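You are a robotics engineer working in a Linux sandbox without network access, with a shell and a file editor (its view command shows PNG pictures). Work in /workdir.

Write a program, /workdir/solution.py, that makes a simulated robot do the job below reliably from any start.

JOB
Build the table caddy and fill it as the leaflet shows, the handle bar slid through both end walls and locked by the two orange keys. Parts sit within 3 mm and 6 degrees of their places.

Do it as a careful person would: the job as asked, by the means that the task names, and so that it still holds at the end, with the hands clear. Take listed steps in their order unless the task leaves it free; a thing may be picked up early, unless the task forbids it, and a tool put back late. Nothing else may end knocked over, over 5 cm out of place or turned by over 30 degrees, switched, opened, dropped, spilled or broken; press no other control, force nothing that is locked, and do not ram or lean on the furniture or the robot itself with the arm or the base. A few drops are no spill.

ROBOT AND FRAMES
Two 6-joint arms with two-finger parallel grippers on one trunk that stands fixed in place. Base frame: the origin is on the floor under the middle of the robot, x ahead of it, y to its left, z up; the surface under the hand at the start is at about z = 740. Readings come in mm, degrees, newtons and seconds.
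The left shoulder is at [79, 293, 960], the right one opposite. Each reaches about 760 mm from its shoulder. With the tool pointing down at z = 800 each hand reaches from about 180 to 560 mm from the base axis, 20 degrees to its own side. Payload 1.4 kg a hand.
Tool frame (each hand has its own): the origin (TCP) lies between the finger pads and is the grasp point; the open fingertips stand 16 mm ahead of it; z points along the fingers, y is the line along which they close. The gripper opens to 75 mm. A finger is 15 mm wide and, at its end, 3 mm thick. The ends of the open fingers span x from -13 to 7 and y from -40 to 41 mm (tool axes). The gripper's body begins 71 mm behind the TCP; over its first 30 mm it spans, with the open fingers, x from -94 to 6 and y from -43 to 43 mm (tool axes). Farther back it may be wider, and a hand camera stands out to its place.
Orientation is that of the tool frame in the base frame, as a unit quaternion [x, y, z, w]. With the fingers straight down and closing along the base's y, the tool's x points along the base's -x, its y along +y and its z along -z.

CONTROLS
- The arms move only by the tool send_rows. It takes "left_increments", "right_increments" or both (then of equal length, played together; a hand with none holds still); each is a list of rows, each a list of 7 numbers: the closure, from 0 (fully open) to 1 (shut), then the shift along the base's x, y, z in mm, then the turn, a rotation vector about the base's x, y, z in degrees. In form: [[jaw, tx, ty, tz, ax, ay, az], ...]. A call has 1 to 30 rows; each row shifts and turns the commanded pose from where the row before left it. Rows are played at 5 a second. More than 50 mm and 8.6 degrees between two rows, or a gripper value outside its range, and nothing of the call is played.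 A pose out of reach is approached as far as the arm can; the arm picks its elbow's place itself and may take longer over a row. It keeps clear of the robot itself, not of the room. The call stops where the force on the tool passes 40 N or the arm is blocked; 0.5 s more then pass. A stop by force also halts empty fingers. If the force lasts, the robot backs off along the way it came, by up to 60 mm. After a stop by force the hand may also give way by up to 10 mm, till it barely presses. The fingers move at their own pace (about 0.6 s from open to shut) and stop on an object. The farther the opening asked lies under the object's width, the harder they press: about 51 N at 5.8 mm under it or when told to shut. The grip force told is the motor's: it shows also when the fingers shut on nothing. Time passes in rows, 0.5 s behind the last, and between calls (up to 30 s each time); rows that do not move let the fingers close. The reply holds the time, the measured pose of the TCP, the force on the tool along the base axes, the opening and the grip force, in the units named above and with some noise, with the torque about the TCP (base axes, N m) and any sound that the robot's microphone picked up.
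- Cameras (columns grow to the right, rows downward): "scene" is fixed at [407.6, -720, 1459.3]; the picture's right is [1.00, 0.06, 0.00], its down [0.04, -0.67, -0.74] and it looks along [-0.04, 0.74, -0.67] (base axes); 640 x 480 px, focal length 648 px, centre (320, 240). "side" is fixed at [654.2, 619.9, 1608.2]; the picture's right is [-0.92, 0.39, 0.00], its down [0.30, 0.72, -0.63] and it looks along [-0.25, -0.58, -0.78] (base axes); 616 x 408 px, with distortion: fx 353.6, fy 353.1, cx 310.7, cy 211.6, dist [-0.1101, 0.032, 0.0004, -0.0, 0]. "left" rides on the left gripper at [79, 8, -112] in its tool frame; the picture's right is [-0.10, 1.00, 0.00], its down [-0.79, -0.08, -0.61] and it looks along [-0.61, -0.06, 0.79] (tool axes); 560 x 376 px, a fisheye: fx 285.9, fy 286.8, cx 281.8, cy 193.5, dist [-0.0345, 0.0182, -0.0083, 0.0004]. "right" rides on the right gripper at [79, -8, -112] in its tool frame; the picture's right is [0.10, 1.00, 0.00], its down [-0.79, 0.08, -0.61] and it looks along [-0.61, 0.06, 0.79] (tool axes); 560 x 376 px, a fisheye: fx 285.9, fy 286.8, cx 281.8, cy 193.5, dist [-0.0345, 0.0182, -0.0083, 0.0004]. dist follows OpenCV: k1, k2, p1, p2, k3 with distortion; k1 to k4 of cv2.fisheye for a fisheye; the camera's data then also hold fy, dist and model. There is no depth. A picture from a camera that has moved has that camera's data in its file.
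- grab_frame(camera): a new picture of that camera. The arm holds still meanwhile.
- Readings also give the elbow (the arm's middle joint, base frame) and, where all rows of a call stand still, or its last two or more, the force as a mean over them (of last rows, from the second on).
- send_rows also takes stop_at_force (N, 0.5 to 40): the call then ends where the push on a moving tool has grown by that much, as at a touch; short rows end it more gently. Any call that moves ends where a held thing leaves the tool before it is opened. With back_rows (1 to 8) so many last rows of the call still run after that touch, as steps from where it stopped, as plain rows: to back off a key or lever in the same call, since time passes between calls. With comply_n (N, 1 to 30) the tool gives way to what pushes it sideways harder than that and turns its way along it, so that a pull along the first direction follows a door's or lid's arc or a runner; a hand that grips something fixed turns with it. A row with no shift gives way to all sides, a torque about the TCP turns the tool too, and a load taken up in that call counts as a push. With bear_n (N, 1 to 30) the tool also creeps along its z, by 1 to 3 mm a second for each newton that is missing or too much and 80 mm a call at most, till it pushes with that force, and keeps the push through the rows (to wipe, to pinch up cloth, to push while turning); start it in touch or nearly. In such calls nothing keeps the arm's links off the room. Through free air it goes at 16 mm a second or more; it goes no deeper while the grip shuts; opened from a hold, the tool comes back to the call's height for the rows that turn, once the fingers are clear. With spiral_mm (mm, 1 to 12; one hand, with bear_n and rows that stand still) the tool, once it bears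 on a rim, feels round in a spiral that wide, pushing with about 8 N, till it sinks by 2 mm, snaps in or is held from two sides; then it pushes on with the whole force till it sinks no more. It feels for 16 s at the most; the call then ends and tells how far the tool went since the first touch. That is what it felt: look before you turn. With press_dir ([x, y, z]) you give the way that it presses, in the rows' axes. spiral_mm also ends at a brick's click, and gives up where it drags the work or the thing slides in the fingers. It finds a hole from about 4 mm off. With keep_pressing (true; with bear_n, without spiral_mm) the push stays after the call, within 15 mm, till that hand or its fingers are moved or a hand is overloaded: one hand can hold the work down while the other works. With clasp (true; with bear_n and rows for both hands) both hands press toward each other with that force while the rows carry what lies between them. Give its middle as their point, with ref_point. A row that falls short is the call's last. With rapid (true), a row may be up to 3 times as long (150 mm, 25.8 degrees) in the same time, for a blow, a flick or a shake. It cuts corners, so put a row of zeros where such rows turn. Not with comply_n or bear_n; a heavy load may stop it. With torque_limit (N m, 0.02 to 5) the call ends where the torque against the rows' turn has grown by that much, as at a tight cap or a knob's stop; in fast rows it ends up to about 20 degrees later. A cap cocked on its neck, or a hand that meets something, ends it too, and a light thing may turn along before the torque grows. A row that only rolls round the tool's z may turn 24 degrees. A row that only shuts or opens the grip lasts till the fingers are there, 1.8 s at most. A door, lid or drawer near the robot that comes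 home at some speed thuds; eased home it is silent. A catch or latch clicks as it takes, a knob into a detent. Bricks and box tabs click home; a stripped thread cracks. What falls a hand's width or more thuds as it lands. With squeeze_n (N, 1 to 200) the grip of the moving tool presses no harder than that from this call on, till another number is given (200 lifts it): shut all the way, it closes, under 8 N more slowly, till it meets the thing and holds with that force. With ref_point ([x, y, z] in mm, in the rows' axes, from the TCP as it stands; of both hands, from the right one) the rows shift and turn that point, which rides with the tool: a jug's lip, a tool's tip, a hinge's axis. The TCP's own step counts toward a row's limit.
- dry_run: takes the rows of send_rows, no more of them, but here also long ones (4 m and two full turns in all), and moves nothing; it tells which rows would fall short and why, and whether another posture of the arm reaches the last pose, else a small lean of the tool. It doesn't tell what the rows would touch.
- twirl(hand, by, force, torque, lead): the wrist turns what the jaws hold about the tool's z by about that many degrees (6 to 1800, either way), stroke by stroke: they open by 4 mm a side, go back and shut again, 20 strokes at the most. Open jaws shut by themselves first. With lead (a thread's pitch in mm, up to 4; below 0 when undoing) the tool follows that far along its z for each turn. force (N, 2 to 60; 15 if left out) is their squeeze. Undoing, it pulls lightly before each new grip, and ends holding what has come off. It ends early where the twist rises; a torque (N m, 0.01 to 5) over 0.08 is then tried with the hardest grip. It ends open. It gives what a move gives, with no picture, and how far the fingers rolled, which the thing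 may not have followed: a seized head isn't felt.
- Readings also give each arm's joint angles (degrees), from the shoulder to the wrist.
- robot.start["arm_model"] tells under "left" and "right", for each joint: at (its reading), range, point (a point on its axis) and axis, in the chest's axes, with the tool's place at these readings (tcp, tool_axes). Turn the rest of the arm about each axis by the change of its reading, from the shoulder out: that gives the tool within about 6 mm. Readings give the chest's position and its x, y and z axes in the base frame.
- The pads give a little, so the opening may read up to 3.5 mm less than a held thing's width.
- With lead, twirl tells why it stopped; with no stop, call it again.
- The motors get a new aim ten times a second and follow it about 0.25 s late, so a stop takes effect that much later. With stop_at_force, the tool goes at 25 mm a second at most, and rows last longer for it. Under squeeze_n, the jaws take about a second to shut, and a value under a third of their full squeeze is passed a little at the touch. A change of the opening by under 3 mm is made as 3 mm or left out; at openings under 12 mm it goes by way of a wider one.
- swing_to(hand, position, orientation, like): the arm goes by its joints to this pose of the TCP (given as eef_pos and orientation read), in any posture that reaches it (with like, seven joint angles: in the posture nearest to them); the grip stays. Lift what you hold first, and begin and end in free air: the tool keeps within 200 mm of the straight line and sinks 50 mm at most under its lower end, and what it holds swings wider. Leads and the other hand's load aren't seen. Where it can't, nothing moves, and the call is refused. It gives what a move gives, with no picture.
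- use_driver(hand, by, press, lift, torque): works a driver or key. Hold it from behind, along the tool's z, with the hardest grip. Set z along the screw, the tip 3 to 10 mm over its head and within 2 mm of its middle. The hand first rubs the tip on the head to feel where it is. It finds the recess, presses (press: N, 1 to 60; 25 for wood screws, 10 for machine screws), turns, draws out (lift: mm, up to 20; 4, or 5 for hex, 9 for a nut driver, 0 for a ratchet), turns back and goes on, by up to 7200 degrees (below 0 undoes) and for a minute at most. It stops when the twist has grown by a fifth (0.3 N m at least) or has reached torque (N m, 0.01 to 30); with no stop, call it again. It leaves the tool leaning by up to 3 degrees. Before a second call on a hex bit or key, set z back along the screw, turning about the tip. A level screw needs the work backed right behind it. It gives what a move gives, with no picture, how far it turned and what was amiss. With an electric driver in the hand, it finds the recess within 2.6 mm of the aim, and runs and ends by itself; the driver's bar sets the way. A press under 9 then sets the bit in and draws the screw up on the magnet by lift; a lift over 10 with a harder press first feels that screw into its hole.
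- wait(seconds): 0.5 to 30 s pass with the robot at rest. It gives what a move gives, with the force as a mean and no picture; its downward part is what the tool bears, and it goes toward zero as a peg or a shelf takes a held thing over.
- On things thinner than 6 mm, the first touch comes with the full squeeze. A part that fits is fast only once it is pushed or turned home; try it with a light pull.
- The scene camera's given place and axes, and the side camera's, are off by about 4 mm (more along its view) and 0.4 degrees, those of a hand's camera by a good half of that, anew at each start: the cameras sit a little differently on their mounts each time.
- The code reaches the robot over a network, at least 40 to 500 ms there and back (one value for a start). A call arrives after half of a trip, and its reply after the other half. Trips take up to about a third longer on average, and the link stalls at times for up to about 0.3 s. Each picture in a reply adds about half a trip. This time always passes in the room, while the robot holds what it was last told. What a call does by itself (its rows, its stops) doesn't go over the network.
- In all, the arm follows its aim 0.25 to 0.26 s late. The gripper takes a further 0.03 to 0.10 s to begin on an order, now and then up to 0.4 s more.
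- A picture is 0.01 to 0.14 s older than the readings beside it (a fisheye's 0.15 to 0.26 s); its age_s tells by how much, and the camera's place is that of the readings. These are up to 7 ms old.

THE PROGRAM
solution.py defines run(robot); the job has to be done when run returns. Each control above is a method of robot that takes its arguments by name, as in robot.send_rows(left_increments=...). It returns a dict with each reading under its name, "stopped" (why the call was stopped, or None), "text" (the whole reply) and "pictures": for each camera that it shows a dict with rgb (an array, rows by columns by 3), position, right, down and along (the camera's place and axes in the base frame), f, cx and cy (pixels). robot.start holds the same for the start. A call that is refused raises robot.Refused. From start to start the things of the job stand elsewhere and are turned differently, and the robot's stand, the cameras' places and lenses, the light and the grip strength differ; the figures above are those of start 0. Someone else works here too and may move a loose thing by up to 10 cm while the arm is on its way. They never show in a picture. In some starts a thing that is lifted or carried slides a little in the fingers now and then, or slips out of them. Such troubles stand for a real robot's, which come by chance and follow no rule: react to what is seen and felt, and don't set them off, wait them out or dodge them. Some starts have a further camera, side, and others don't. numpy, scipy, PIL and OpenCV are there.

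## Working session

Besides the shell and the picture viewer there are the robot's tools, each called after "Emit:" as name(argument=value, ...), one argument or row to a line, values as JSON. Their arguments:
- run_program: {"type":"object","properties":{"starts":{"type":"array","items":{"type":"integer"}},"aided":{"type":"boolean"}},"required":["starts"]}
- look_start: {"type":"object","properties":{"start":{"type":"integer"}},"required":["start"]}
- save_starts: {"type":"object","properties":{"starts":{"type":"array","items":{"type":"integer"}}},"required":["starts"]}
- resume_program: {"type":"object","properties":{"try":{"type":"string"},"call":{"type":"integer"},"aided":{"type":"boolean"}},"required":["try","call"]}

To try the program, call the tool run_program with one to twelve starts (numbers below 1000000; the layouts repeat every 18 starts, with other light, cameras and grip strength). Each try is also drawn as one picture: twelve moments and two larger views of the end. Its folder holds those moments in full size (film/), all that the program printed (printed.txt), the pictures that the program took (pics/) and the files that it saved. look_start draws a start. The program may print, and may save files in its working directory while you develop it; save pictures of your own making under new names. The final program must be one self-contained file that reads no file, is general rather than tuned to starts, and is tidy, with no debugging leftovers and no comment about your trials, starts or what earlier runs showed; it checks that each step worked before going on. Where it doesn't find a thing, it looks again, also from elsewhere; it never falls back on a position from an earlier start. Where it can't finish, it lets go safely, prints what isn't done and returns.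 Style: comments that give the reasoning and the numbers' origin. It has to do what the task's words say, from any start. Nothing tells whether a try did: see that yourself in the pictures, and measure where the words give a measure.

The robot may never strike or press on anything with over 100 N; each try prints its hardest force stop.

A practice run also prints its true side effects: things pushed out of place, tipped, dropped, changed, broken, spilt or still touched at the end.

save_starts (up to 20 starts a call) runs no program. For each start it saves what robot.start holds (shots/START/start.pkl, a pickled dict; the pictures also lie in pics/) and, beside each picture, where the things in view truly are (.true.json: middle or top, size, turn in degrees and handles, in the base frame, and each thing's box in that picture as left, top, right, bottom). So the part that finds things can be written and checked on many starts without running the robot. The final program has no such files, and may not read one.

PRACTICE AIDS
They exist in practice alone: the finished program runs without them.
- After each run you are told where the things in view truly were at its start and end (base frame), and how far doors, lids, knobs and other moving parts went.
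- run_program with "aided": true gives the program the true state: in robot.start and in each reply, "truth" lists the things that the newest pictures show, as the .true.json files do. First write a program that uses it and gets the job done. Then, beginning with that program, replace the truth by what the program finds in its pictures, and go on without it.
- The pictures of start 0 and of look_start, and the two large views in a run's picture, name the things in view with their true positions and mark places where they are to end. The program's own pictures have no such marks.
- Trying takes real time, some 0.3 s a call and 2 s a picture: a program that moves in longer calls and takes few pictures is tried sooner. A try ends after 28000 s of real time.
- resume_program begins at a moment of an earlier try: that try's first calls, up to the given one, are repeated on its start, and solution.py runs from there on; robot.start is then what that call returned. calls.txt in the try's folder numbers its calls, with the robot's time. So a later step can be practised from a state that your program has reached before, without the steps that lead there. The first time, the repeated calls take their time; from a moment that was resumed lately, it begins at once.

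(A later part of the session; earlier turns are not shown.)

```bash
cd /workdir && grep -n "TROUBLE\|MARK\|mark" runs/038_start31/log.txt | head -40; echo; grep -n "TROUBLE\|MARK\|mark" runs/038_start39/log.txt | head -40; echo; tail -60 runs/038_start39/log.txt | cut -c1-220
```

```text
335:[567 924s] TROUBLE missed the end wall
373:[649 1082s] TROUBLE the handle bar slipped out of the fingers
386:[687 1151s] TROUBLE no way to pass the handle bar to the other hand
387:[689 1156s] TROUBLE no way to pass the handle bar to the other hand F [0.2, -0.1, -1.3]
388:[691 1159s] TROUBLE no way to pass the handle bar to the other hand F [1.2, 0.7, -1.2]
389:[693 1162s] TROUBLE no way to pass the handle bar to the other hand F [1.0, 0.5, -0.8]
390:[695 1165s] TROUBLE no way to pass the handle bar to the other hand F [0.4, -0.3, -1.3]
391:[697 1168s] TROUBLE no way to pass the handle bar to the other hand F [1.1, 0.7, -1.4]

280:[530 979s] TROUBLE no free way for the left hand
281:[532 995s] TROUBLE no free way for the left hand
282:[534 1011s] TROUBLE no free way for the left hand
283:[536 1027s] TROUBLE no free way for the left hand
284:[538 1042s] TROUBLE no free way for the left hand
285:[540 1059s] TROUBLE no free way for the left hand
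286:[542 1073s] TROUBLE no free way for the left hand

[434 821s]   look r leftra:96 endwal:78 endwal:50 saltsh:28 pepper:20 sauceb:52 mustar:50 
[437 827s] gate 26 [ 0.6  -0.19 29.19 -0.1  -0.18  0.16] [ 0.74 -1.13 21.65 -0.37 -0.05 -0.06] F [-0.9, -0.3, 1.6]
[438 830s] home [-0.27  0.4  -1.24  0.1   0.09  0.06] F [-3.3, -3.5, 5.9]
[443 837s]   look l leftra:100 keyblo:100 base:100 sidewa:66 endwal:97 pepper:87 handle:80 key:88 key:85 tabbed:71 endwal:85 crossd:75 
[445 840s]   look r leftra:95 rightr:100 tabbed:50 sidewa:46 crossd:11 endwal:72 endwal:76 saltsh:22 pepper:25 sauceb:68 mustar:76 
[445 840s] checked end wall [ 0.03 -0.09 -0.19  0.02 -0.07  0.07]
[445 840s] TRUE  
[445 840s] CHECKPOINT 445 end wall
[445 840s] handle bar right [79.39  0.   10.4 ] [-0.14  0.   -0.99]
[450 855s]   look r rightr:100 keyblo:90 handle:97 
[454 861s]   look r rightr:100 keyblo:97 handle:92 
[456 865s]    shut 15.0
[461 884s]   look l leftra:92 base:98 sidewa:90 tabbed:87 sidewa:88 endwal:78 endwal:95 saltsh:84 pepper:45 sauceb:63 handle:94 
[463 887s]   look r rightr:89 keyblo:100 handle:94 key:100 
[468 893s]   look l leftra:85 base:100 sidewa:90 tabbed:87 sidewa:88 endwal:81 endwal:94 saltsh:78 pepper:45 sauceb:56 handle:92 
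[470 895s]   look r rightr:94 keyblo:100 handle:98 key:100 
[472 899s] gate 148 [151.9    0.61  -0.83  -0.28   0.01  -0.28] [139.64   0.99   1.29   0.17   0.03  -0.01] F [4.4, 1.4, -0.4]
[474 900s]   look l leftra:92 base:100 sidewa:90 tabbed:83 sidewa:97 endwal:80 endwal:92 saltsh:89 pepper:45 sauceb:56 handle:94 
[476 903s]   look r rightr:100 keyblo:100 handle:96 
[476 903s]    seen [140.2    0.34   0.41  -0.04  -0.19   0.01]
[479 906s]   look l leftra:85 handle:95 base:100 sidewa:90 tabbed:83 sidewa:85 endwal:77 endwal:91 saltsh:84 pepper:42 sauceb:58 
[481 909s]   look r rightr:100 keyblo:100 handle:98 
[481 909s] slid 135 [134.9    0.44   0.48  -0.22  -0.19   0.03] [381.68  93.18]
[484 914s]   look l leftra:92 base:100 sidewa:90 tabbed:80 sidewa:94 endwal:77 endwal:92 saltsh:84 pepper:44 sauceb:58 handle:95 
[486 916s]   look r rightr:97 keyblo:100 base:40 handle:100 key:100 
[486 916s] slid 105 [105.89   1.11   0.9    0.15  -0.43   0.23] [381.44  92.95]
[489 922s]   look l leftra:92 handle:92 base:100 sidewa:85 tabbed:90 sidewa:85 endwal:79 endwal:91 saltsh:84 pepper:50 sauceb:58 
[491 924s]   look r leftra:96 rightr:70 keyblo:100 base:100 sidewa:87 sidewa:63 endwal:84 handle:96 
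[491 924s] slid 75 [74.26  0.16  0.2   0.08 -0.44 -0.14] [381.59  93.14]
[494 929s]   look l leftra:100 handle:99 base:100 sidewa:90 tabbed:87 sidewa:88 endwal:79 endwal:91 saltsh:84 pepper:50 sauceb:58 rightr:100 
[496 932s]   look r leftra:100 rightr:85 base:95 sidewa:62 sidewa:48 endwal:87 handle:85 
[496 932s] slid 48 [50.21  0.72  0.79  0.3  -0.17 -0.22] [381.81  93.39]
[498 937s]   look l leftra:88 rightr:100 base:97 sidewa:85 tabbed:87 sidewa:85 endwal:76 endwal:90 saltsh:84 pepper:44 sauceb:57 handle:91 
[500 939s]   look r leftra:97 rightr:87 base:97 sidewa:66 sidewa:25 endwal:93 handle:91 
[503 942s]   look l leftra:88 rightr:100 base:98 sidewa:85 tabbed:74 sidewa:80 endwal:76 endwal:93 saltsh:84 pepper:66 sauceb:48 handle:96 
[505 945s]   look r leftra:93 rightr:90 base:95 sidewa:47 sidewa:21 endwal:76 mustar:70 handle:83 
[508 950s] gate 36 [40.07 -0.29 -0.87 -0.13 -0.16  0.15] [27.31  0.43  0.59  0.13 -0.27  0.27] F [-1.3, -1.5, -2.0]
[510 952s]   look l leftra:100 rightr:100 handle:96 base:100 sidewa:66 tabbed:87 sidewa:77 endwal:80 endwal:94 saltsh:84 pepper:61 sauceb:51 
[512 954s]   look r leftra:98 rightr:91 base:90 sidewa:52 sidewa:22 crossd:80 endwal:65 pepper:25 mustar:54 handle:73 
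[512 954s]    seen [27.93  0.81  0.36  0.11 -0.24  0.31]
[515 958s]   look l leftra:94 rightr:100 handle:95 base:98 sidewa:90 tabbed:80 sidewa:88 endwal:79 endwal:94 saltsh:84 pepper:50 sauceb:58 
[517 960s]   look r leftra:94 rightr:95 base:100 sidewa:51 sidewa:18 crossd:50 endwal:83 pepper:16 mustar:41 handle:67 
[517 960s] slid 22 [20.78 -0.37 -0.15 -0.02 -0.21 -0.01] [381.75  93.04]
[520 965s]   look l leftra:76 rightr:100 handle:98 base:98 sidewa:76 tabbed:83 sidewa:82 endwal:82 endwal:90 saltsh:84 pepper:50 sauceb:57 
[522 967s]   look r leftra:100 rightr:98 base:100 sidewa:47 sidewa:0 crossd:36 endwal:90 pepper:63 sauceb:57 mustar:53 handle:59 
[522 967s] slid 1.5 [ 3.36  0.58  0.13  0.35 -0.4   0.25] [382.1   93.25]
[527 974s]   look l leftra:87 rightr:100 base:98 sidewa:86 tabbed:83 sidewa:87 endwal:75 endwal:90 saltsh:68 pepper:42 sauceb:58 handle:84 
[529 976s]   look r leftra:97 rightr:95 base:70 sidewa:41 sidewa:50 crossd:33 endwal:89 pepper:44 sauceb:75 mustar:62 handle:65 
[529 976s] bar [ 5.63 -0.34 -0.68 -0.31  0.07 -0.15] 6.387831182445808 -4.847929696159916
[529 976s] TRUE  
[529 976s] CHECKPOINT 529 handle bar
[529 976s] key right [-4.07  0.   29.14] [ 0.41  0.   -0.91]
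[530 979s] TROUBLE no free way for the left hand
[532 995s] TROUBLE no free way for the left hand
[534 1011s] TROUBLE no free way for the left hand
[536 1027s] TROUBLE no free way for the left hand
[538 1042s] TROUBLE no free way for the left hand
[540 1059s] TROUBLE no free way for the left hand
[542 1073s] TROUBLE no free way for the left hand
[548 1118s] real 1351 s
```

```bash
cd /workdir && cat dev/s70_shop.py dev/harness.py
```

```text
from s60_plan import *
import copy

# ---------------------------------------------------------------- the robot at its table

REST = np.array([10.0, -22, 88, 97, 0, 0])   # drawn back and up, out of the other arm's way
CROSS_SPOTS = [(side * x, 0, z, x / 60 + (z - 34) / 15) for x, z in ((15, 34), (22, 34), (34, 34), (24, 39), (31, 39)) for side in (1, -1)]
# The higher spots on the bar are for when it lies on the table.
BAR_SPOTS = [(side * x, 0, z, (x - 78) / 15 + 1.5 * (z - 0.5)) for x, z in ((78, 0.5), (83, 0.5), (80, 3.5)) for side in (1, -1)]


def notched(part, height):
    """The web between a sheet's end and its outer notch is 10.8 mm wide; opened to 15 mm, a finger is in the notch's middle."""
    return part.with_web(10.8, 15, [(65.5, height)])


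def tabbed(belief, name, shape):
    return notched(Part(belief, name, shape, 6, [(0, 0, 21, 0), (-12, 0, 26, 0.3), (12, 0, 26, 0.3)], 42, 22, 9), 38)


def end_wall(belief):
    spots = [(0, 0, 113, 0)] + [(side * x, 0, z, cost) for x, z, cost in ((17, 103, 0.2), (32, 82, 0.6), (48, 58, 1.2)) for side in (1, -1)]
    part = Part(belief, "end wall", END_WALL, 6, spots, 48, 28, 80)
    part.opening = 30   # its top may lean by 9 mm in the rack
    part.slants = [(tilt, 2 + tilt / 4) for tilt in (7, 10, 13, 16)]
    return notched(part, 10)


def bottle(belief, name, profiles, paint):
    """Bottles are held by their caps, which stay above the walls; one that lies on its side may be taken by its body first."""
    (radius, low), (_, high) = profiles[1][:2]
    part = Part(belief, name, Bottle(profiles, paint), 2 * radius, [(0, 0, (low + high) / 2 + 1.7, 0)], 40, 15, 48, range(-45, 46, 9), 20)
    return part.with_pinches(42, 62, [spin @ pose((-8, 0, 28), rot(Y, 90)) for spin in part.turns])


def placed(things):
    return [(thing.shape, thing.pose()) for thing in things]


class Workshop:
    def __init__(self, robot):
        self.robot, self.belief = robot, Belief()
        belief, self.rng = self.belief, self.belief.rng
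        self.hands = [Hand(robot, belief, side) for side in ("left", "right")]
        self.cameras = {hand.side: hand.camera for hand in self.hands}
        self.cameras["scene"] = Frame(belief).attach(None, View(robot.start["pictures"]["scene"]).told, np.array([4, 4, 7, 0.4, 0.4, 0.4]))
        self.left_rack, self.right_rack = Frame(belief, "left rack", LEFT_RACK), Frame(belief, "right rack", RIGHT_RACK)
        self.key_block, self.cradle = Frame(belief, "key block", KEY_BLOCK), Frame(belief, "cradle", CRADLE)
        # The base is pinched between its edge and an outer slot, in which one fingertip then stands 3.5 mm deep or more.
        self.base = Part(belief, "base", BASE, 75 - PITCH - 3.15, [(x - 2, 68.7, 2, 0) for x in (-28, 28)], 25, 0, 0, (8, 0, -10, -20, -30))
        self.base.opening = 22
        self.walls = [tabbed(belief, "side wall", SIDE_WALL), tabbed(belief, "tabbed divider", DIVIDER), tabbed(belief, "side wall", SIDE_WALL)]
        self.cross = notched(Part(belief, "cross divider", CROSS, 6, CROSS_SPOTS, 32, 24, 48), 10)
        self.ends = [end_wall(belief), end_wall(belief)]
        self.bottles = [bottle(belief, "salt shaker", SHAKER, WHITE), bottle(belief, "pepper shaker", SHAKER, BLACK),
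                        bottle(belief, "sauce bottle", SQUEEZER, RED), bottle(belief, "mustard bottle", SQUEEZER, YELLOW)]
        self.bar = Part(belief, "handle bar", BAR, 16, BAR_SPOTS, 30, 25, 148).with_web(16, 28, [(0, 0), (40, 0), (75, 0)], 0)
        self.keys = [Part(belief, "key", KEY, 6, [(0, 0, 20, 0)], 28, 26, 27).with_web(7, 19, [(0, -10)]) for _ in range(2)]
        for sheet, y in zip(self.walls, (-45, 0, 45)):
            sheet.stand_in(self.left_rack, level(0, y, 0))
        for sheet, y in zip([self.cross] + self.ends, (-45, 0, 45)):
            sheet.stand_in(self.right_rack, level(0, y, -12))
        for key, y in zip(self.keys, (-22, 22)):
            key.stand_in(self.key_block, level(0, y, 0))
        self.things = [self.left_rack, self.right_rack, self.key_block, self.cradle, self.base, *self.walls, self.cross,
                       *self.ends, *self.bottles, self.bar, *self.keys]

    def partner(self, hand):
        return self.hands[hand is self.hands[0]]

    def bodies(self, but=()):
        return placed(thing for thing in self.things if thing.known() and thing not in but)

    def obstacles(self, but=(), reach=0.0):
        """The leaflet stands just behind the racks, except where a thing to be reached shows that it doesn't."""
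        if not self.right_rack.known():
            return [(UNSEEN, np.eye(4)), (BACKDROP, pose((560, 0, TABLE)))]
        x, y = self.right_rack.pose()[:2, 3]
        return self.bodies(but) + [(BACKDROP, pose((max(x + 82, reach + 35), 0, TABLE))), (NEIGHBOURS, pose((0, y, TABLE)))]

    def robot_bodies(self):
        links = [(Balls(centres[0], radii), np.eye(4)) for centres, radii in (hand.balls(hand.q, BODY_BALLS[-3:]) for hand in self.hands)]
        return links + [body for hand in self.hands for body in hand_bodies(hand.pose(), hand.opening)]

    def occluders(self, but):
        return self.bodies(but) + self.robot_bodies()

    def picture(self, name):
        readings = self.robot.wait(seconds=0.5)   # the joints creep for a moment, and the picture is older than the readings
        view = View(self.robot.grab_frame(camera=name)["pictures"][name])
        view.readings, view.camera = readings, self.cameras[name]
        self.recall(view)
        return view

    def recall(self, view):
        """Set the arms' model to the moment of this picture."""
        for hand in self.hands:
            hand.read(view.readings)
        view.pose = view.camera.pose()

    def refine(self, view, things=None):
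        """Fit all known things in a picture. Gives each visible thing's support."""
        self.recall(view)
        return self.belief.fit(view, view.camera, [thing for thing in things or self.things if thing.known()], self.occluders)

    def sight_fingertips(self, hand, view):
        for tip, side in zip(hand.tips, (1, -1)):
            tip.attach(hand.tool, pose((0, side * hand.opening / 2, 0)), np.array([0.1, 0.15, 0.1, 0, 0, 0]))
        return self.belief.settle(view, hand.camera, hand.tips, lambda things: [])

    # ------------------------------------------------ planned moves

    def balls_of(self, hand):
        return hand_balls(hand.opening) if hand.load is None else hand.load.balls(inv(hand.load.local()), hand.span)

    def swept(self, hand, q=None):
        centres, radii = hand.balls(hand.q if q is None else q, self.balls_of(hand))
        return centres.reshape(-1, 3), np.tile(radii, len(centres))

    def go(self, hand, goal):
        """Travel to these angles along a free way; the other arm draws back if it has to."""
        other, load = self.partner(hand), hand.load
        if hand.chain.margin(goal).min() < 0.5:
            raise Trouble(f"the {hand.side} hand can't reach")
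        reach = hand.arm.place(np.array([hand.q, goal]))[0][:, 0, 3].max()
        upright = load.local()[:3, 2] if load is not None and load.round and load.upright() else None
        while True:
            resting = np.abs(other.q - REST).max() < 3
            if resting or between(*self.swept(hand, goal), *self.swept(other)) > 25:
                way = plan_way(hand, hand.q, goal, self.balls_of(hand), self.obstacles([load], reach), self.swept(other), self.rng, upright)
                if way:
                    return hand.travel(way)
            if resting or goal is REST:
                raise Trouble(f"no free way for the {hand.side} hand")
            self.go(other, REST)

    def viewpoints(self, hand, target, bodies, keep_off, count=5000):
        """Random arm poses that are free and have the target in the clear part of the picture, above the fingertips."""
        rng = self.rng
        off, side = np.radians(rng.uniform(6, 45, count)), np.radians(rng.uniform(-30, 30, count))
        spot = hand.camera.local()[:3, 3] + rng.uniform(180, 340, (count, 1)) * np.c_[
            -np.sin(off) * np.cos(side), np.sin(side), np.cos(off) * np.cos(side)]
        azimuth = np.degrees(np.arctan2(*(target - hand.chain.root)[1::-1]))
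        tools = hand.chain.place(rng.uniform([azimuth - 30, 0, 90, 10, -65, -105], [azimuth + 30, 0, 90, 115, 65, 105], (count, 6)))[0]
        tools[:, :3, 3] = target - np.einsum("nij,nj->ni", tools[:, :3, :3], spot)
        q = hand.arm.solve(tools)
        q = q[hand.chain.margin(q).min(1) > 6]
        big = keep_off[1] > 20
        q = q[arm_room(hand, q, BODY_BALLS[-4:-2], [], (keep_off[0][big], keep_off[1][big])) > 12]   # a quick first sieve
        return q[arm_room(hand, q, hand_balls(hand.opening), bodies, keep_off) > 18]

    def insight(self, hand, tool, first, second, rest, spot):
        """What a picture from this tool pose would tell about the first bodies against the second, as an inverse covariance at `spot`."""
        view = copy.copy(hand.lens)
        view.pose = tool @ hand.camera.local()
        edges = view.edges(first + second + rest + hand_bodies(tool, hand.opening), len(first + second))
        rows = np.sum(view.slopes(edges["point"]) * edges["normal"][:, :, None], 1) @ twists(pose(spot))
        own = edges["body"] < len(first)
        return np.linalg.inv(sum(np.linalg.inv(part.T @ part + 0.02 * np.eye(6)) for part in (rows[own], rows[~own])))

    def vantage(self, hand, target, doubt, keep_off):
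        """Bring a hand's camera to the view of the target that leaves the least doubt(tool pose), clear of the balls `keep_off`."""
        other = self.partner(hand)
        bodies, balls = self.obstacles([other.load]), hand_balls(hand.opening)
        options = self.viewpoints(hand, target, bodies, keep_off)
        eyes = (hand.arm.place(options)[0] @ hand.camera.local())[:, :3, 3] - target
        options = options[np.argsort(np.linalg.norm(eyes, axis=1) + 0.5 * eyes[:, 2] + self.rng.uniform(0, 90, len(eyes)))[:28]]
        if arm_room(hand, hand.q, balls, bodies, keep_off)[0] > 7 and np.linalg.norm(hand.pose()[:3, 3] - target) < 300:
            options = np.vstack([options, hand.q])
        costs = [doubt(hand.arm.place(q)[0]) * (1 if np.array_equal(q, hand.q) else 1.2 + np.abs(q - hand.q).max() / 600) for q in options]
        for q in options[np.argsort(costs)[:6]]:
            if np.array_equal(q, hand.q):
                return
            way = plan_way(hand, hand.q, q, balls, bodies, self.swept(other), self.rng)
            if way:
                return hand.travel(way)
        self.go(hand, REST)

    def watch(self, worker, tools, spot, out, targets):
        """Bring the other hand's camera to where it best shows the worker's load (with the tool at tools[0]) against the targets.

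        It keeps clear of the worker at all these tool poses. What counts is the fit at `spot`, across the direction `out`."""
        hand, load = self.partner(worker), worker.load
        held, seen, rest = [(load.shape, tools[0] @ load.local())], placed(targets), self.bodies([load, *targets])
        # The worker's own camera counts for less: it can't see a sheet slide, and of a glossy bottle little but the cap.
        known = self.insight(worker, tools[0], held, seen, rest, spot) * (0.02 if load.round else 0.3) + 0.1 * np.eye(6)
        known[:3, :3] += 4 * load.round * np.outer(tools[0][:3, 1], tools[0][:3, 1])   # the pads centre a cap
        weights = np.r_[1 - 0.6 * out ** 2, np.zeros(3) if load.round else 0.3 + 0.2 * out ** 2]
        rest = rest + hand_bodies(tools[0], worker.opening)

        def doubt(tool):
            return np.sqrt(weights @ np.diag(np.linalg.inv(known + self.insight(hand, tool, held, seen, rest, spot))))

        self.vantage(hand, spot, doubt, self.swept(worker, np.vstack([worker.solve(tools), worker.q])))
"""dev only: logging, overlays, checkpoints, truth-based start"""
import sys,os,re,time,pickle,traceback
sys.path[:0]=['/workdir/dev','/workdir/tmp']
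from s85_build import *
import s85_build as B
import tools as TL
from truth import SH,truth
np.set_printoptions(precision=2,suppress=True,linewidth=200,legacy='1.25')
class G: n=0; t=0; pic=0; last=None; t0=time.time(); log=None; truth=None; shop=None
def log(*a):
    if G.log is None: G.log=open('log.txt','a')
    print('[%d %.0fs]'%(G.n,G.t),*a,file=G.log,flush=True)
class Proxy:
    def __init__(s,r): s.r=r; s.start=r.start; s.Refused=r.Refused
    def __getattr__(s,k):
        f=getattr(s.r,k)
        def g(**kw):
            rep=f(**kw); G.n+=1; G.t=rep.get('t',G.t); G.last=rep
            if rep.get('truth'): G.truth=rep['truth']
            if rep.get('stopped'): log('STOPPED',rep['stopped'])
            for key in rep:
                if 'reach' in key or 'sound' in key or 'hear' in key: log(key,rep[key])
            return rep
        return g
def start_no(): return int(re.search(r'start(\d+)',os.getcwd()).group(1))
def snap(v,text=''):
    os.makedirs('ov',exist_ok=True); TL.save('ov/%03d.png'%G.n,TL.draw(v,2,text='%d %s'%(G.n,text)))
def short(sup): return ' '.join('%s:%d'%(t.name.replace(' ','')[:6],100*u) for t,u in sup.items())
_look=Scout.look
def look(self,hand,*a,**k):
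    sup=_look(self,hand,*a,**k); log('  look',hand.side[0],short(sup),errors(self)); snap(self.view,hand.side); return sup
Scout.look=look
def errors(w):
    """truth minus belief of the held part, against the base"""
    def cen(p): return put(p.pose()@p.shape.axes,p.shape.box.mean(0))
    def tru(p):
        c=[t for t in G.truth or [] if p.name in t['name']]
        return min(c,key=lambda t:np.linalg.norm(t['centre']-cen(p))) if c else None
    out=''
    for h in w.hands:
        p=h.load
        if p is not None and tru(p) and tru(w.base):
            out+='| ERR %s %s tilt %s/%.0f'%(p.name,np.round(np.array(tru(p)['centre'])-tru(w.base)['centre']-cen(p)+cen(w.base),1),tru(p).get('tilt'),np.degrees(np.arccos(min(1,p.pose()[2,2]))))
    return out
def checkpoint(shop,name=''):
    r=shop.robot; shop.robot=None
    for h in shop.hands: h.robot=None
    v=shop.__dict__.pop('view',None)
    for h in shop.hands: h.lens.__dict__.update(source=None,raw=None,image=None,match=None,warm=None,cool=None,bright=None)
    os.makedirs('ck',exist_ok=True); pickle.dump((shop,G.n),open('ck/%d.pk'%G.n,'wb')); log('CHECKPOINT',G.n,name)
    shop.robot=r; shop.view=v
    for h in shop.hands: h.robot=r
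def restore(robot,f):
    shop,G.n=pickle.load(open(f,'rb')); shop.robot=robot
    for h in shop.hands: h.robot=robot
    for p in shop.things:
        if isinstance(p,Part) and not hasattr(p,'home'): p.home=(p.parent,p.anchor) if p.parent in(shop.left_rack,shop.right_rack,shop.key_block) else None
    for p in shop.things:
        if isinstance(p,Part) and not hasattr(p,'slants'):
            new=end_wall(Belief()) if p in shop.ends else None
            p.slants=new.slants if new else [] if p.width>6 else [(4,2),(7,3.5),(10,9)]
            if new: p.opening,p.lift=new.opening,new.lift
    return shop
def truth_init(w,s):
    dx,dy=SH[s%18]; T=truth(s)
    w.left_rack.attach(None,level(470+dx,250+dy,758,-90),flat(2,.5)); w.right_rack.attach(None,level(470+dx,-155+dy,758,-90),flat(2,.5)); w.key_block.attach(None,level(385+dx,-295+dy,764,-90),flat(2,.5))
    for p,y in zip(w.walls,(-45,0,45)): p.stand_in(w.left_rack,level(0,y,0))
    for p,y in zip([w.cross]+w.ends,(-45,0,45)): p.stand_in(w.right_rack,level(0,y,-12))
    for p,y in zip(w.keys,(-22,22)): p.stand_in(w.key_block,level(0,y,0))
    t=T['caddy base']; w.base.attach(None,level(*t[:2],752,t[3]),flat(2,1)); t=T['handle bar']; w.bar.attach(None,level(*t),flat(2,1)); w.cradle.attach(None,level(*t),EXACT)
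    for p in w.bottles: p.attach(None,level(*T[p.name][:2],740),flat(2,0))
def true(*names):
    return ' '.join('%s %s y%s t%s;'%(t['name'],np.int32(t['centre']),t['yaw'],t.get('tilt')) for t in G.truth or [] if any(n in t['name'] for n in names))
def main(body):
    def run(robot):
        try: body(Proxy(robot))
        except Exception:
            log(traceback.format_exc())
            if G.shop: checkpoint(G.shop,'failure')
        log('real %.0f s'%(time.time()-G.t0))
    return run
def note(self,*a): G.shop=self; log(*a,*['F %s'%G.last[s+'_contact_force'] for s in ('left','right') if G.last and s+'_contact_force' in G.last and self.hands[s=='right'].load])
Workshop.note=note
def audit():
    """true places in the true base's axes"""
    T={}
    b=[t for t in G.truth or [] if 'caddy base' in t['name']]
    if not b: return ''
    B=level(*b[0]['centre'],b[0]['yaw'])
    return ' '.join('%s %s;'%(t['name'][:6],np.round(put(inv(B),t['centre']),0).astype(int).tolist()) for t in G.truth if t is not b[0] and np.abs(put(inv(B),t['centre'])[:2]).max()<75)
def mark(self,name): G.shop=self; log('TRUE',true('base',name),audit() if name=='key' else ''); checkpoint(self,name)
Workshop.mark=mark

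def trail(self,way,goal,pressed,ran):
    miss=goal-self.q; cart=np.concatenate(gap(*self.chain.place(np.array([self.q,goal]))[0]))
    with open('moves.txt','a') as f: print(G.n,self.side[0],int(pressed),int(ran),int(self.load is not None),*np.round(np.r_[way,miss,cart,STICTION,self.q,self.force],3),file=f)
Hand.trail=trail

def keep(self,views):
    """pictures for offline work on fallen parts"""
    checkpoint(self,'views')
    pickle.dump(([dict(pic=v.source,readings={k:x for k,x in v.readings.items() if k not in('pictures','truth')},name=[k for k,c in self.cameras.items() if c is v.camera][0]) for v in views],G.truth),open('ck/views%d.pk'%G.n,'wb'))
    log('TRUTH',true(*[t.name for t in self.things if not t.known()]))
Workshop.keep=keep
_init=View.__init__
def init(self,picture): _init(self,picture); self.source=picture
View.__init__=init

# ---- deliberate drops, to practise the recovery
class D: armed=None; rng=np.random.default_rng(0)
_send=Hand.send
def send(self,aims,**k):
    if D.armed and self.load is not None and sys._getframe(2).f_code.co_name=='travel':
        D.armed=None; n=int(D.rng.uniform(0.15,0.85)*len(aims)); log('DROP',self.load.name,'row',n,'of',len(aims))
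        r=self.robot; count=[0]
        class P:
            def send_rows(s,**kw):
                rows=kw[self.side+'_increments']
                for row in rows:
                    count[0]+=1
                    if n<count[0]<=n+3: row[0]=round(1-(self.span+8)/WIDE,2)
                return r.send_rows(**kw)
        self.robot=P()
        try: return _send(self,aims[:n+2],**k)
        finally: self.robot=r
    return _send(self,aims,**k)
Hand.send=send
def versus(w,p):
    c=put(p.pose()@p.shape.axes,p.shape.box.mean(0)); T=[t for t in G.truth or [] if p.name in t['name']]
    if not T: return 'no truth'
    t=min(T,key=lambda t:np.linalg.norm(t['centre']-c))
    return 'belief %s tilt %.0f | truth %s yaw %s tilt %s'%(np.round(c,1),np.degrees(np.arccos(np.clip(p.pose()[2,2],-1,1))),t['centre'],t['yaw'],t.get('tilt'))
_rec=Scout.recover
def recover(self,thing):
    _rec(self,thing); log('FOUND',thing.name,versus(self,thing))
Scout.recover=recover
```

```bash
cd /workdir && cat dev/s60_plan.py
```

```text
from s50_hand import *
from scipy.sparse.csgraph import dijkstra

# ---------------------------------------------------------------- planning

PAD = np.array([0, 0, 10.0])   # the pads' middle in tool axes
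IN_RACK = np.array([0.2, 0.2, 0.05, 0.5, 0.05, 0.1])   # the doubt about a sheet that stands untouched in its slot
# The robot's own beam and mast, with the room that it keeps from them.
STAND = [(Lump([(x, y, z) for x in xs for y in ys for z in zs]), np.eye(4))
         for xs, ys, zs in (((-100, 165), (-420, 420), (0, 910)), ((-45, 45), (-45, 45), (0, 1700)))]
# The leaflet stands behind the work and leans back by 36 degrees.
BACKDROP = Lump([(x, y, z) for x, z in ((0, 0), (200, 275), (200, 0)) for y in (-700, 900)])

# The table goes on to the right of this kit, with other people's things on it.
NEIGHBOURS = Lump([(x, y, z) for x in (200, 900) for y in (-900, -290) for z in (0, 130)])

# Until the table has been searched, anything as tall as an end wall in its rack may stand anywhere on it.
UNSEEN = Lump([(x, y, z) for x in (200, 800) for y in (-900, 900) for z in (TABLE, TABLE + 145)])


def room_around(centres, radii, bodies, floor=TABLE, far=60.0):
    """The least gap (at most `far`) between the balls of each pose and the bodies or the table."""
    points, radius = centres.reshape(-1, 3), np.broadcast_to(radii, centres.shape[:2]).ravel()
    gaps = np.minimum(points[:, 2] - floor - radius, far)
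    low, high = points - (radius + far)[:, None], points + (radius + far)[:, None]
    for shape, place in bodies:
        frame = place @ shape.axes
        corners = put(frame, shape.corners)
        near = np.flatnonzero(low[:, 2] < corners[:, 2].max())
        near = near[np.all((low[near, :2] < corners.max(0)[:2]) & (high[near, :2] > corners.min(0)[:2]), 1)]
        gaps[near] = np.minimum(gaps[near], shape.distance(put(inv(frame), points[near])) - radius[near])
    return gaps.reshape(centres.shape[:2]).min(1)


def room_at(places, balls, bodies):
    """The least gap between the bodies and a set of balls that is put at each of these poses."""
    return room_around(put_all(np.reshape(places, (-1, 4, 4)), balls[:, :3]), balls[:, 3], bodies, -np.inf)


def between(centres, radii, others, their_radii):
    """The least gap between two sets of balls, pose by pose."""
    squares = np.sum(centres ** 2, -1)[..., None] + np.sum(others ** 2, -1)[..., None, :] - 2 * centres @ np.swapaxes(others, -1, -2)
    return (np.sqrt(np.maximum(squares, 0)) - radii[:, None] - their_radii).min((-2, -1))


def arm_room(hand, q, balls, bodies, partner=None):
    """The least gap between an arm and the bodies, itself and its partner's balls."""
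    if np.ndim(q) > 1 and len(q) > 400:   # in portions, to spare memory
        return np.concatenate([arm_room(hand, q[i:i + 400], balls, bodies, partner) for i in range(0, len(q), 400)])
    centres, radii = hand.balls(q, balls)
    gaps = np.minimum(room_around(centres[:, :-1], radii[:-1], bodies + STAND), room_self(centres, radii))
    if partner is not None:   # the robot keeps its arms apart by itself, which would spoil a planned move
        gaps = np.minimum(gaps, between(centres, radii, *partner) - 15)
    return gaps


def room_self(centres, radii):
    big = np.flatnonzero(radii[:-11] > 7)
    return 50 + 5 * between(centres[:, big], radii[big], centres[:, -8:], radii[-8:])   # its own links need no room to spare


def strain(hand, q):
    """Grows as joints near their limits, steeply over the last degrees, so that a plan keeps a reserve; infinite at them.

    An elbow that is bent by less than some 25 degrees costs extra: its friction then scatters a move by 5 mm."""
    margin = np.maximum(hand.chain.margin(q), 0)
    cost = np.sum(np.exp(-margin / [8, 8, 14, 6, 12, 8]) + np.maximum(4.5 - margin, 0), -1) + (22 / np.maximum(q[..., 2], 6)) ** 3
    return np.where(margin.min(-1) > 1, cost, np.inf)


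def shortest(lengths, passable):
    """The nodes after node 0 on the shortest way to node 1. Legs are tested in batches, the most promising first."""
    lengths, tested = lengths.copy(), np.eye(len(lengths), dtype=bool)
    for turn_count in range(40):
        far, before = dijkstra(np.where(np.isfinite(lengths), lengths, 0), indices=[0, 1], return_predecessors=True)
        if not np.isfinite(far[0, 1]):
            break
        way = [1]
        while way[0]:
            way.insert(0, before[0, way[0]])
        if tested[way[:-1], way[1:]].all():
            return way[1:]
        through = np.where(tested, np.inf, far[0][:, None] + lengths + far[1])
        legs = np.argsort(through, None)[:min(1 + 10 * turn_count, 40)]
        i, j = np.unravel_index(legs[np.isfinite(through.flat[legs])], through.shape)
        tested[i, j] = tested[j, i] = True
        lengths[i, j] = lengths[j, i] = np.where(passable(i, j), lengths[i, j], np.inf)
    return None


def plan_way(hand, start, goal, balls, bodies, partner, rng, upright=None):
    """Corners of a free way in joint space. upright: a direction (tool axes) that has to keep pointing up."""
    def room(q):
        gaps = arm_room(hand, q, balls, bodies, partner)
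        return gaps if upright is None else np.where(hand.arm.place(q)[0][:, 2, :3] @ upright > 0.85, gaps, -99)

    ends = np.array([start, goal])
    end_tools, end_room = hand.arm.place(ends)[0], room(ends)

    def free_of_all(q, wanted):
        # near the two ends the way can be no freer than they are
        away = np.linalg.norm(hand.arm.place(q)[0][:, None, :3, 3] - end_tools[:, :3, 3], axis=2)
        return room(q) > np.minimum(wanted, (end_room - 1 + 0.2 * away).min(1))

    for wanted, count in ((22, 0), (22, 120), (12, 250), (8, 400)):
        shares, reach = np.clip(rng.uniform(-0.6, 1.6, count), 0, 1), rng.uniform(0.15, 1, (count, 1))
        lifted = hand.arm.place(start + shares[:, None] * (goal - start))[0]
        inward = unit((hand.chain.root - lifted[:, :3, 3]) * (1, 1, 0))
        lifted[:, :3, 3] += reach * (rng.uniform(40, 190, (count, 1)) * Z + rng.uniform(-20, 130, (count, 1)) * inward + rng.normal(0, 30, (count, 3)))
        swung = start + shares[:, None] * (goal - start) + reach * rng.normal([0, -18, 8, 0, 0, 0], [14, 12, 12, 12, 10, 10], (count, 6))
        nodes = np.vstack([hand.arm.solve(lifted), swung])
        nodes = nodes[hand.chain.margin(nodes).min(1) > 3]
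        nodes = np.vstack([ends, nodes[free_of_all(nodes, wanted + 4)]]) if len(nodes) else ends
        places = hand.arm.place(nodes)[0][:, :3, 3]
        lengths = np.linalg.norm(places[:, None] - places, axis=2) + 3 * np.linalg.norm(nodes[:, None] - nodes, axis=2)
        crowded = np.r_[0, 0, 60 - np.minimum(room(nodes[2:]), 60)] if len(nodes) > 2 else np.zeros(2)

        def passable(first, second):
            # tested more closely toward its ends, where a way may be tight
            legs = [nodes[i] + (nodes[j] - nodes[i]) * np.sin(np.linspace(0, np.pi / 2, int(lengths[i, j] / 17) + 5))[:, None] ** 2
                    for i, j in zip(first, second)]
            return np.logical_and.reduceat(free_of_all(np.vstack(legs), wanted), np.cumsum([0] + [len(leg) for leg in legs[:-1]]))

        way = shortest(lengths + 40 + crowded + crowded[:, None], passable)
        if way:
            return list(nodes[way])
    return None


class Part(Frame):
    """A thing to be moved, with the ways to hold it."""

    def __init__(self, belief, name, shape, width, spots, standoff, lift, entry, leans=range(-72, 73, 8), force=200):
        """width: where it is held; spots: (x, y, z, cost) for the pads; standoff: how far back the fingers are clear of it;
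        lift: how far up it is clear of its rack; entry: how far from its seat it is clear of the caddy; force: the squeeze."""
        super().__init__(belief, name, shape)
        self.width, self.standoff, self.lift, self.entry, self.force = width, standoff, lift, entry, force
        self.round, self.skin = isinstance(shape, Bottle), skin(shape)
        self.opening = width + (24 if self.round else 16)
        self.turns = np.array([level(0, 0, 0, yaw) for yaw in range(0, 360, 15 if self.round else 180)])
        self.grips = np.array([pose(spot[:3], rot(Y, lean) @ DOWN) @ pose(-PAD) for spot in spots for lean in leans])
        self.grip_costs = np.array([spot[3] + (lean / 55) ** 2 for spot in spots for lean in leans])
        clear = room_at(self.grips, BODY_BALLS, [(shape, np.eye(4))]) > 2
        self.grips, self.grip_costs = self.grips[clear], self.grip_costs[clear]
        # A sheet out of reach is taken with the hand leaning out of its plane: (degrees, cost). Its slot has play for about 7 degrees.
        self.slants = [] if width > 6 else [(4, 2), (7, 3.5), (10, 9)]
        self.home = self.taken_from = self.last_seen = None

    def stand_in(self, rack, local):
        self.home = rack, local
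        self.attach(rack, local, IN_RACK)

    def racked(self):
        return self.home is not None and self.parent is self.home[0]

    def with_web(self, width, opening, spots, yaw=90):
        """A sheet that lies flat is pinched across a narrow web at one of these spots of its outline, the fingertips 3.5 mm below its face."""
        spots = [self.shape.axes @ pose(r=rot(Y, face)) @ level(side * x, y, -0.5, yaw) for face in (0, 180) for x, y in spots for side in (1, -1)]
        return self.with_pinches(width, opening, spots)

    def with_pinches(self, width, opening, spots):
        """spots: poses of the fingertips' lowest point, z away from what the part lies on and y across the web."""
        leans = np.arange(-40, 41, 10)
        tools = [level(0, 0, 5.25 * abs(np.sin(np.radians(lean))), roll) @ pose(r=DOWN @ rot(Y, lean)) @ pose((0, 0, -15.5))
                 for roll in (0, 180) for lean in leans]
        self.web, self.web_opening = width, opening
        self.pinches, self.pinch_costs = np.array([spot @ tool for spot in spots for tool in tools]), np.tile((leans / 20) ** 2, 2 * len(spots))
        return self

    def upright(self):
        return self.pose()[2, 2] > 0.95

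    def lose(self):
        self.last_seen, self.parent, self.anchor = self.pose(), None, None

    def way_out(self, grips):
        """The direction in which the part leaves its seat, in its own axes: the bar toward the end that is held, all else upward."""
        return np.sign(grips[..., :1, 3]) * X if self.name == "handle bar" else np.zeros(grips.shape[:-2] + (3,)) + Z

    def balls(self, grip, width):
        """The hand with this part in it."""
        return np.vstack([hand_balls(width), np.c_[put(inv(grip), self.skin[:, :3]), self.skin[:, 3]]])


def tilted(degrees):
    return pose(PAD, rot(X, degrees)) @ pose(-PAD)


def stations(tools, rise, release):
    """For tool poses at the part: those poses, the ones with the fingers drawn back, and the lifted ones."""
    lifted = tools.copy()
    lifted[..., :3, 3] += rise
    return np.stack([tools, tools @ pose((0, 0, -release)), lifted], -3)


def station_costs(hand, part, tools, rise, bodies, opening, partner=None):
    """What it costs to hold the part with the tool at each of these poses, to come or go, and to lift it."""
    shape, q = tools.shape[:-2], hand.arm.solve(stations(tools, rise, part.standoff).reshape(-1, 3, 4, 4))
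    costs = strain(hand, q).max(1)
    fit = np.flatnonzero(np.isfinite(costs))
    if len(fit) and bodies is not None:
        middle = np.concatenate([q[fit], (q[fit, :1] + q[fit, 1:]) / 2], 1)
        gaps = arm_room(hand, middle.reshape(-1, 6), hand_balls(opening), bodies, partner).reshape(len(fit), -1).min(1)
        costs[fit] += np.where(gaps > -1, 2 * np.exp(-np.maximum(gaps, 0) / 5) + 3 * np.maximum(2.5 - gaps, 0), np.inf)
    return costs.reshape(shape)


def pick_costs(hand, part, place, bodies):
    """For each of the part's grips: the least cost of taking it from `place`, and the tool's pose on the part for that."""
    costs, tools = np.full(len(part.grips), np.inf), part.grips.copy()
    for tilt, extra in [(0, 0)] + [(sign * tilt, extra) for tilt, extra in part.slants for sign in (1, -1)]:
        todo = np.flatnonzero(costs > extra)
        if len(todo) == 0 or np.min(costs) < extra - 2:
            break
        options = part.turns @ (part.grips[todo] @ tilted(tilt))[:, None]
        tried = station_costs(hand, part, place @ options, part.lift * Z, bodies, part.opening + abs(tilt) / 2) + extra
        better = tried.min(1) < costs[todo]
        costs[todo[better]], tools[todo[better]] = tried.min(1)[better], options[np.arange(len(todo)), tried.argmin(1)][better]
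    return costs + part.grip_costs, tools


def seat_costs(hand, part, seat, grips, bodies):
    """The cost of putting the part in (at one or many poses) with each grip, for each way round that it fits."""
    seats = seat[..., None, None, :, :] @ part.turns
    rise = (part.entry + 12) * (seats[..., :3, :3] @ part.way_out(grips)[:, None, :, None])[..., 0]
    return station_costs(hand, part, seats @ grips[:, None], rise, bodies, part.width + 8)
```

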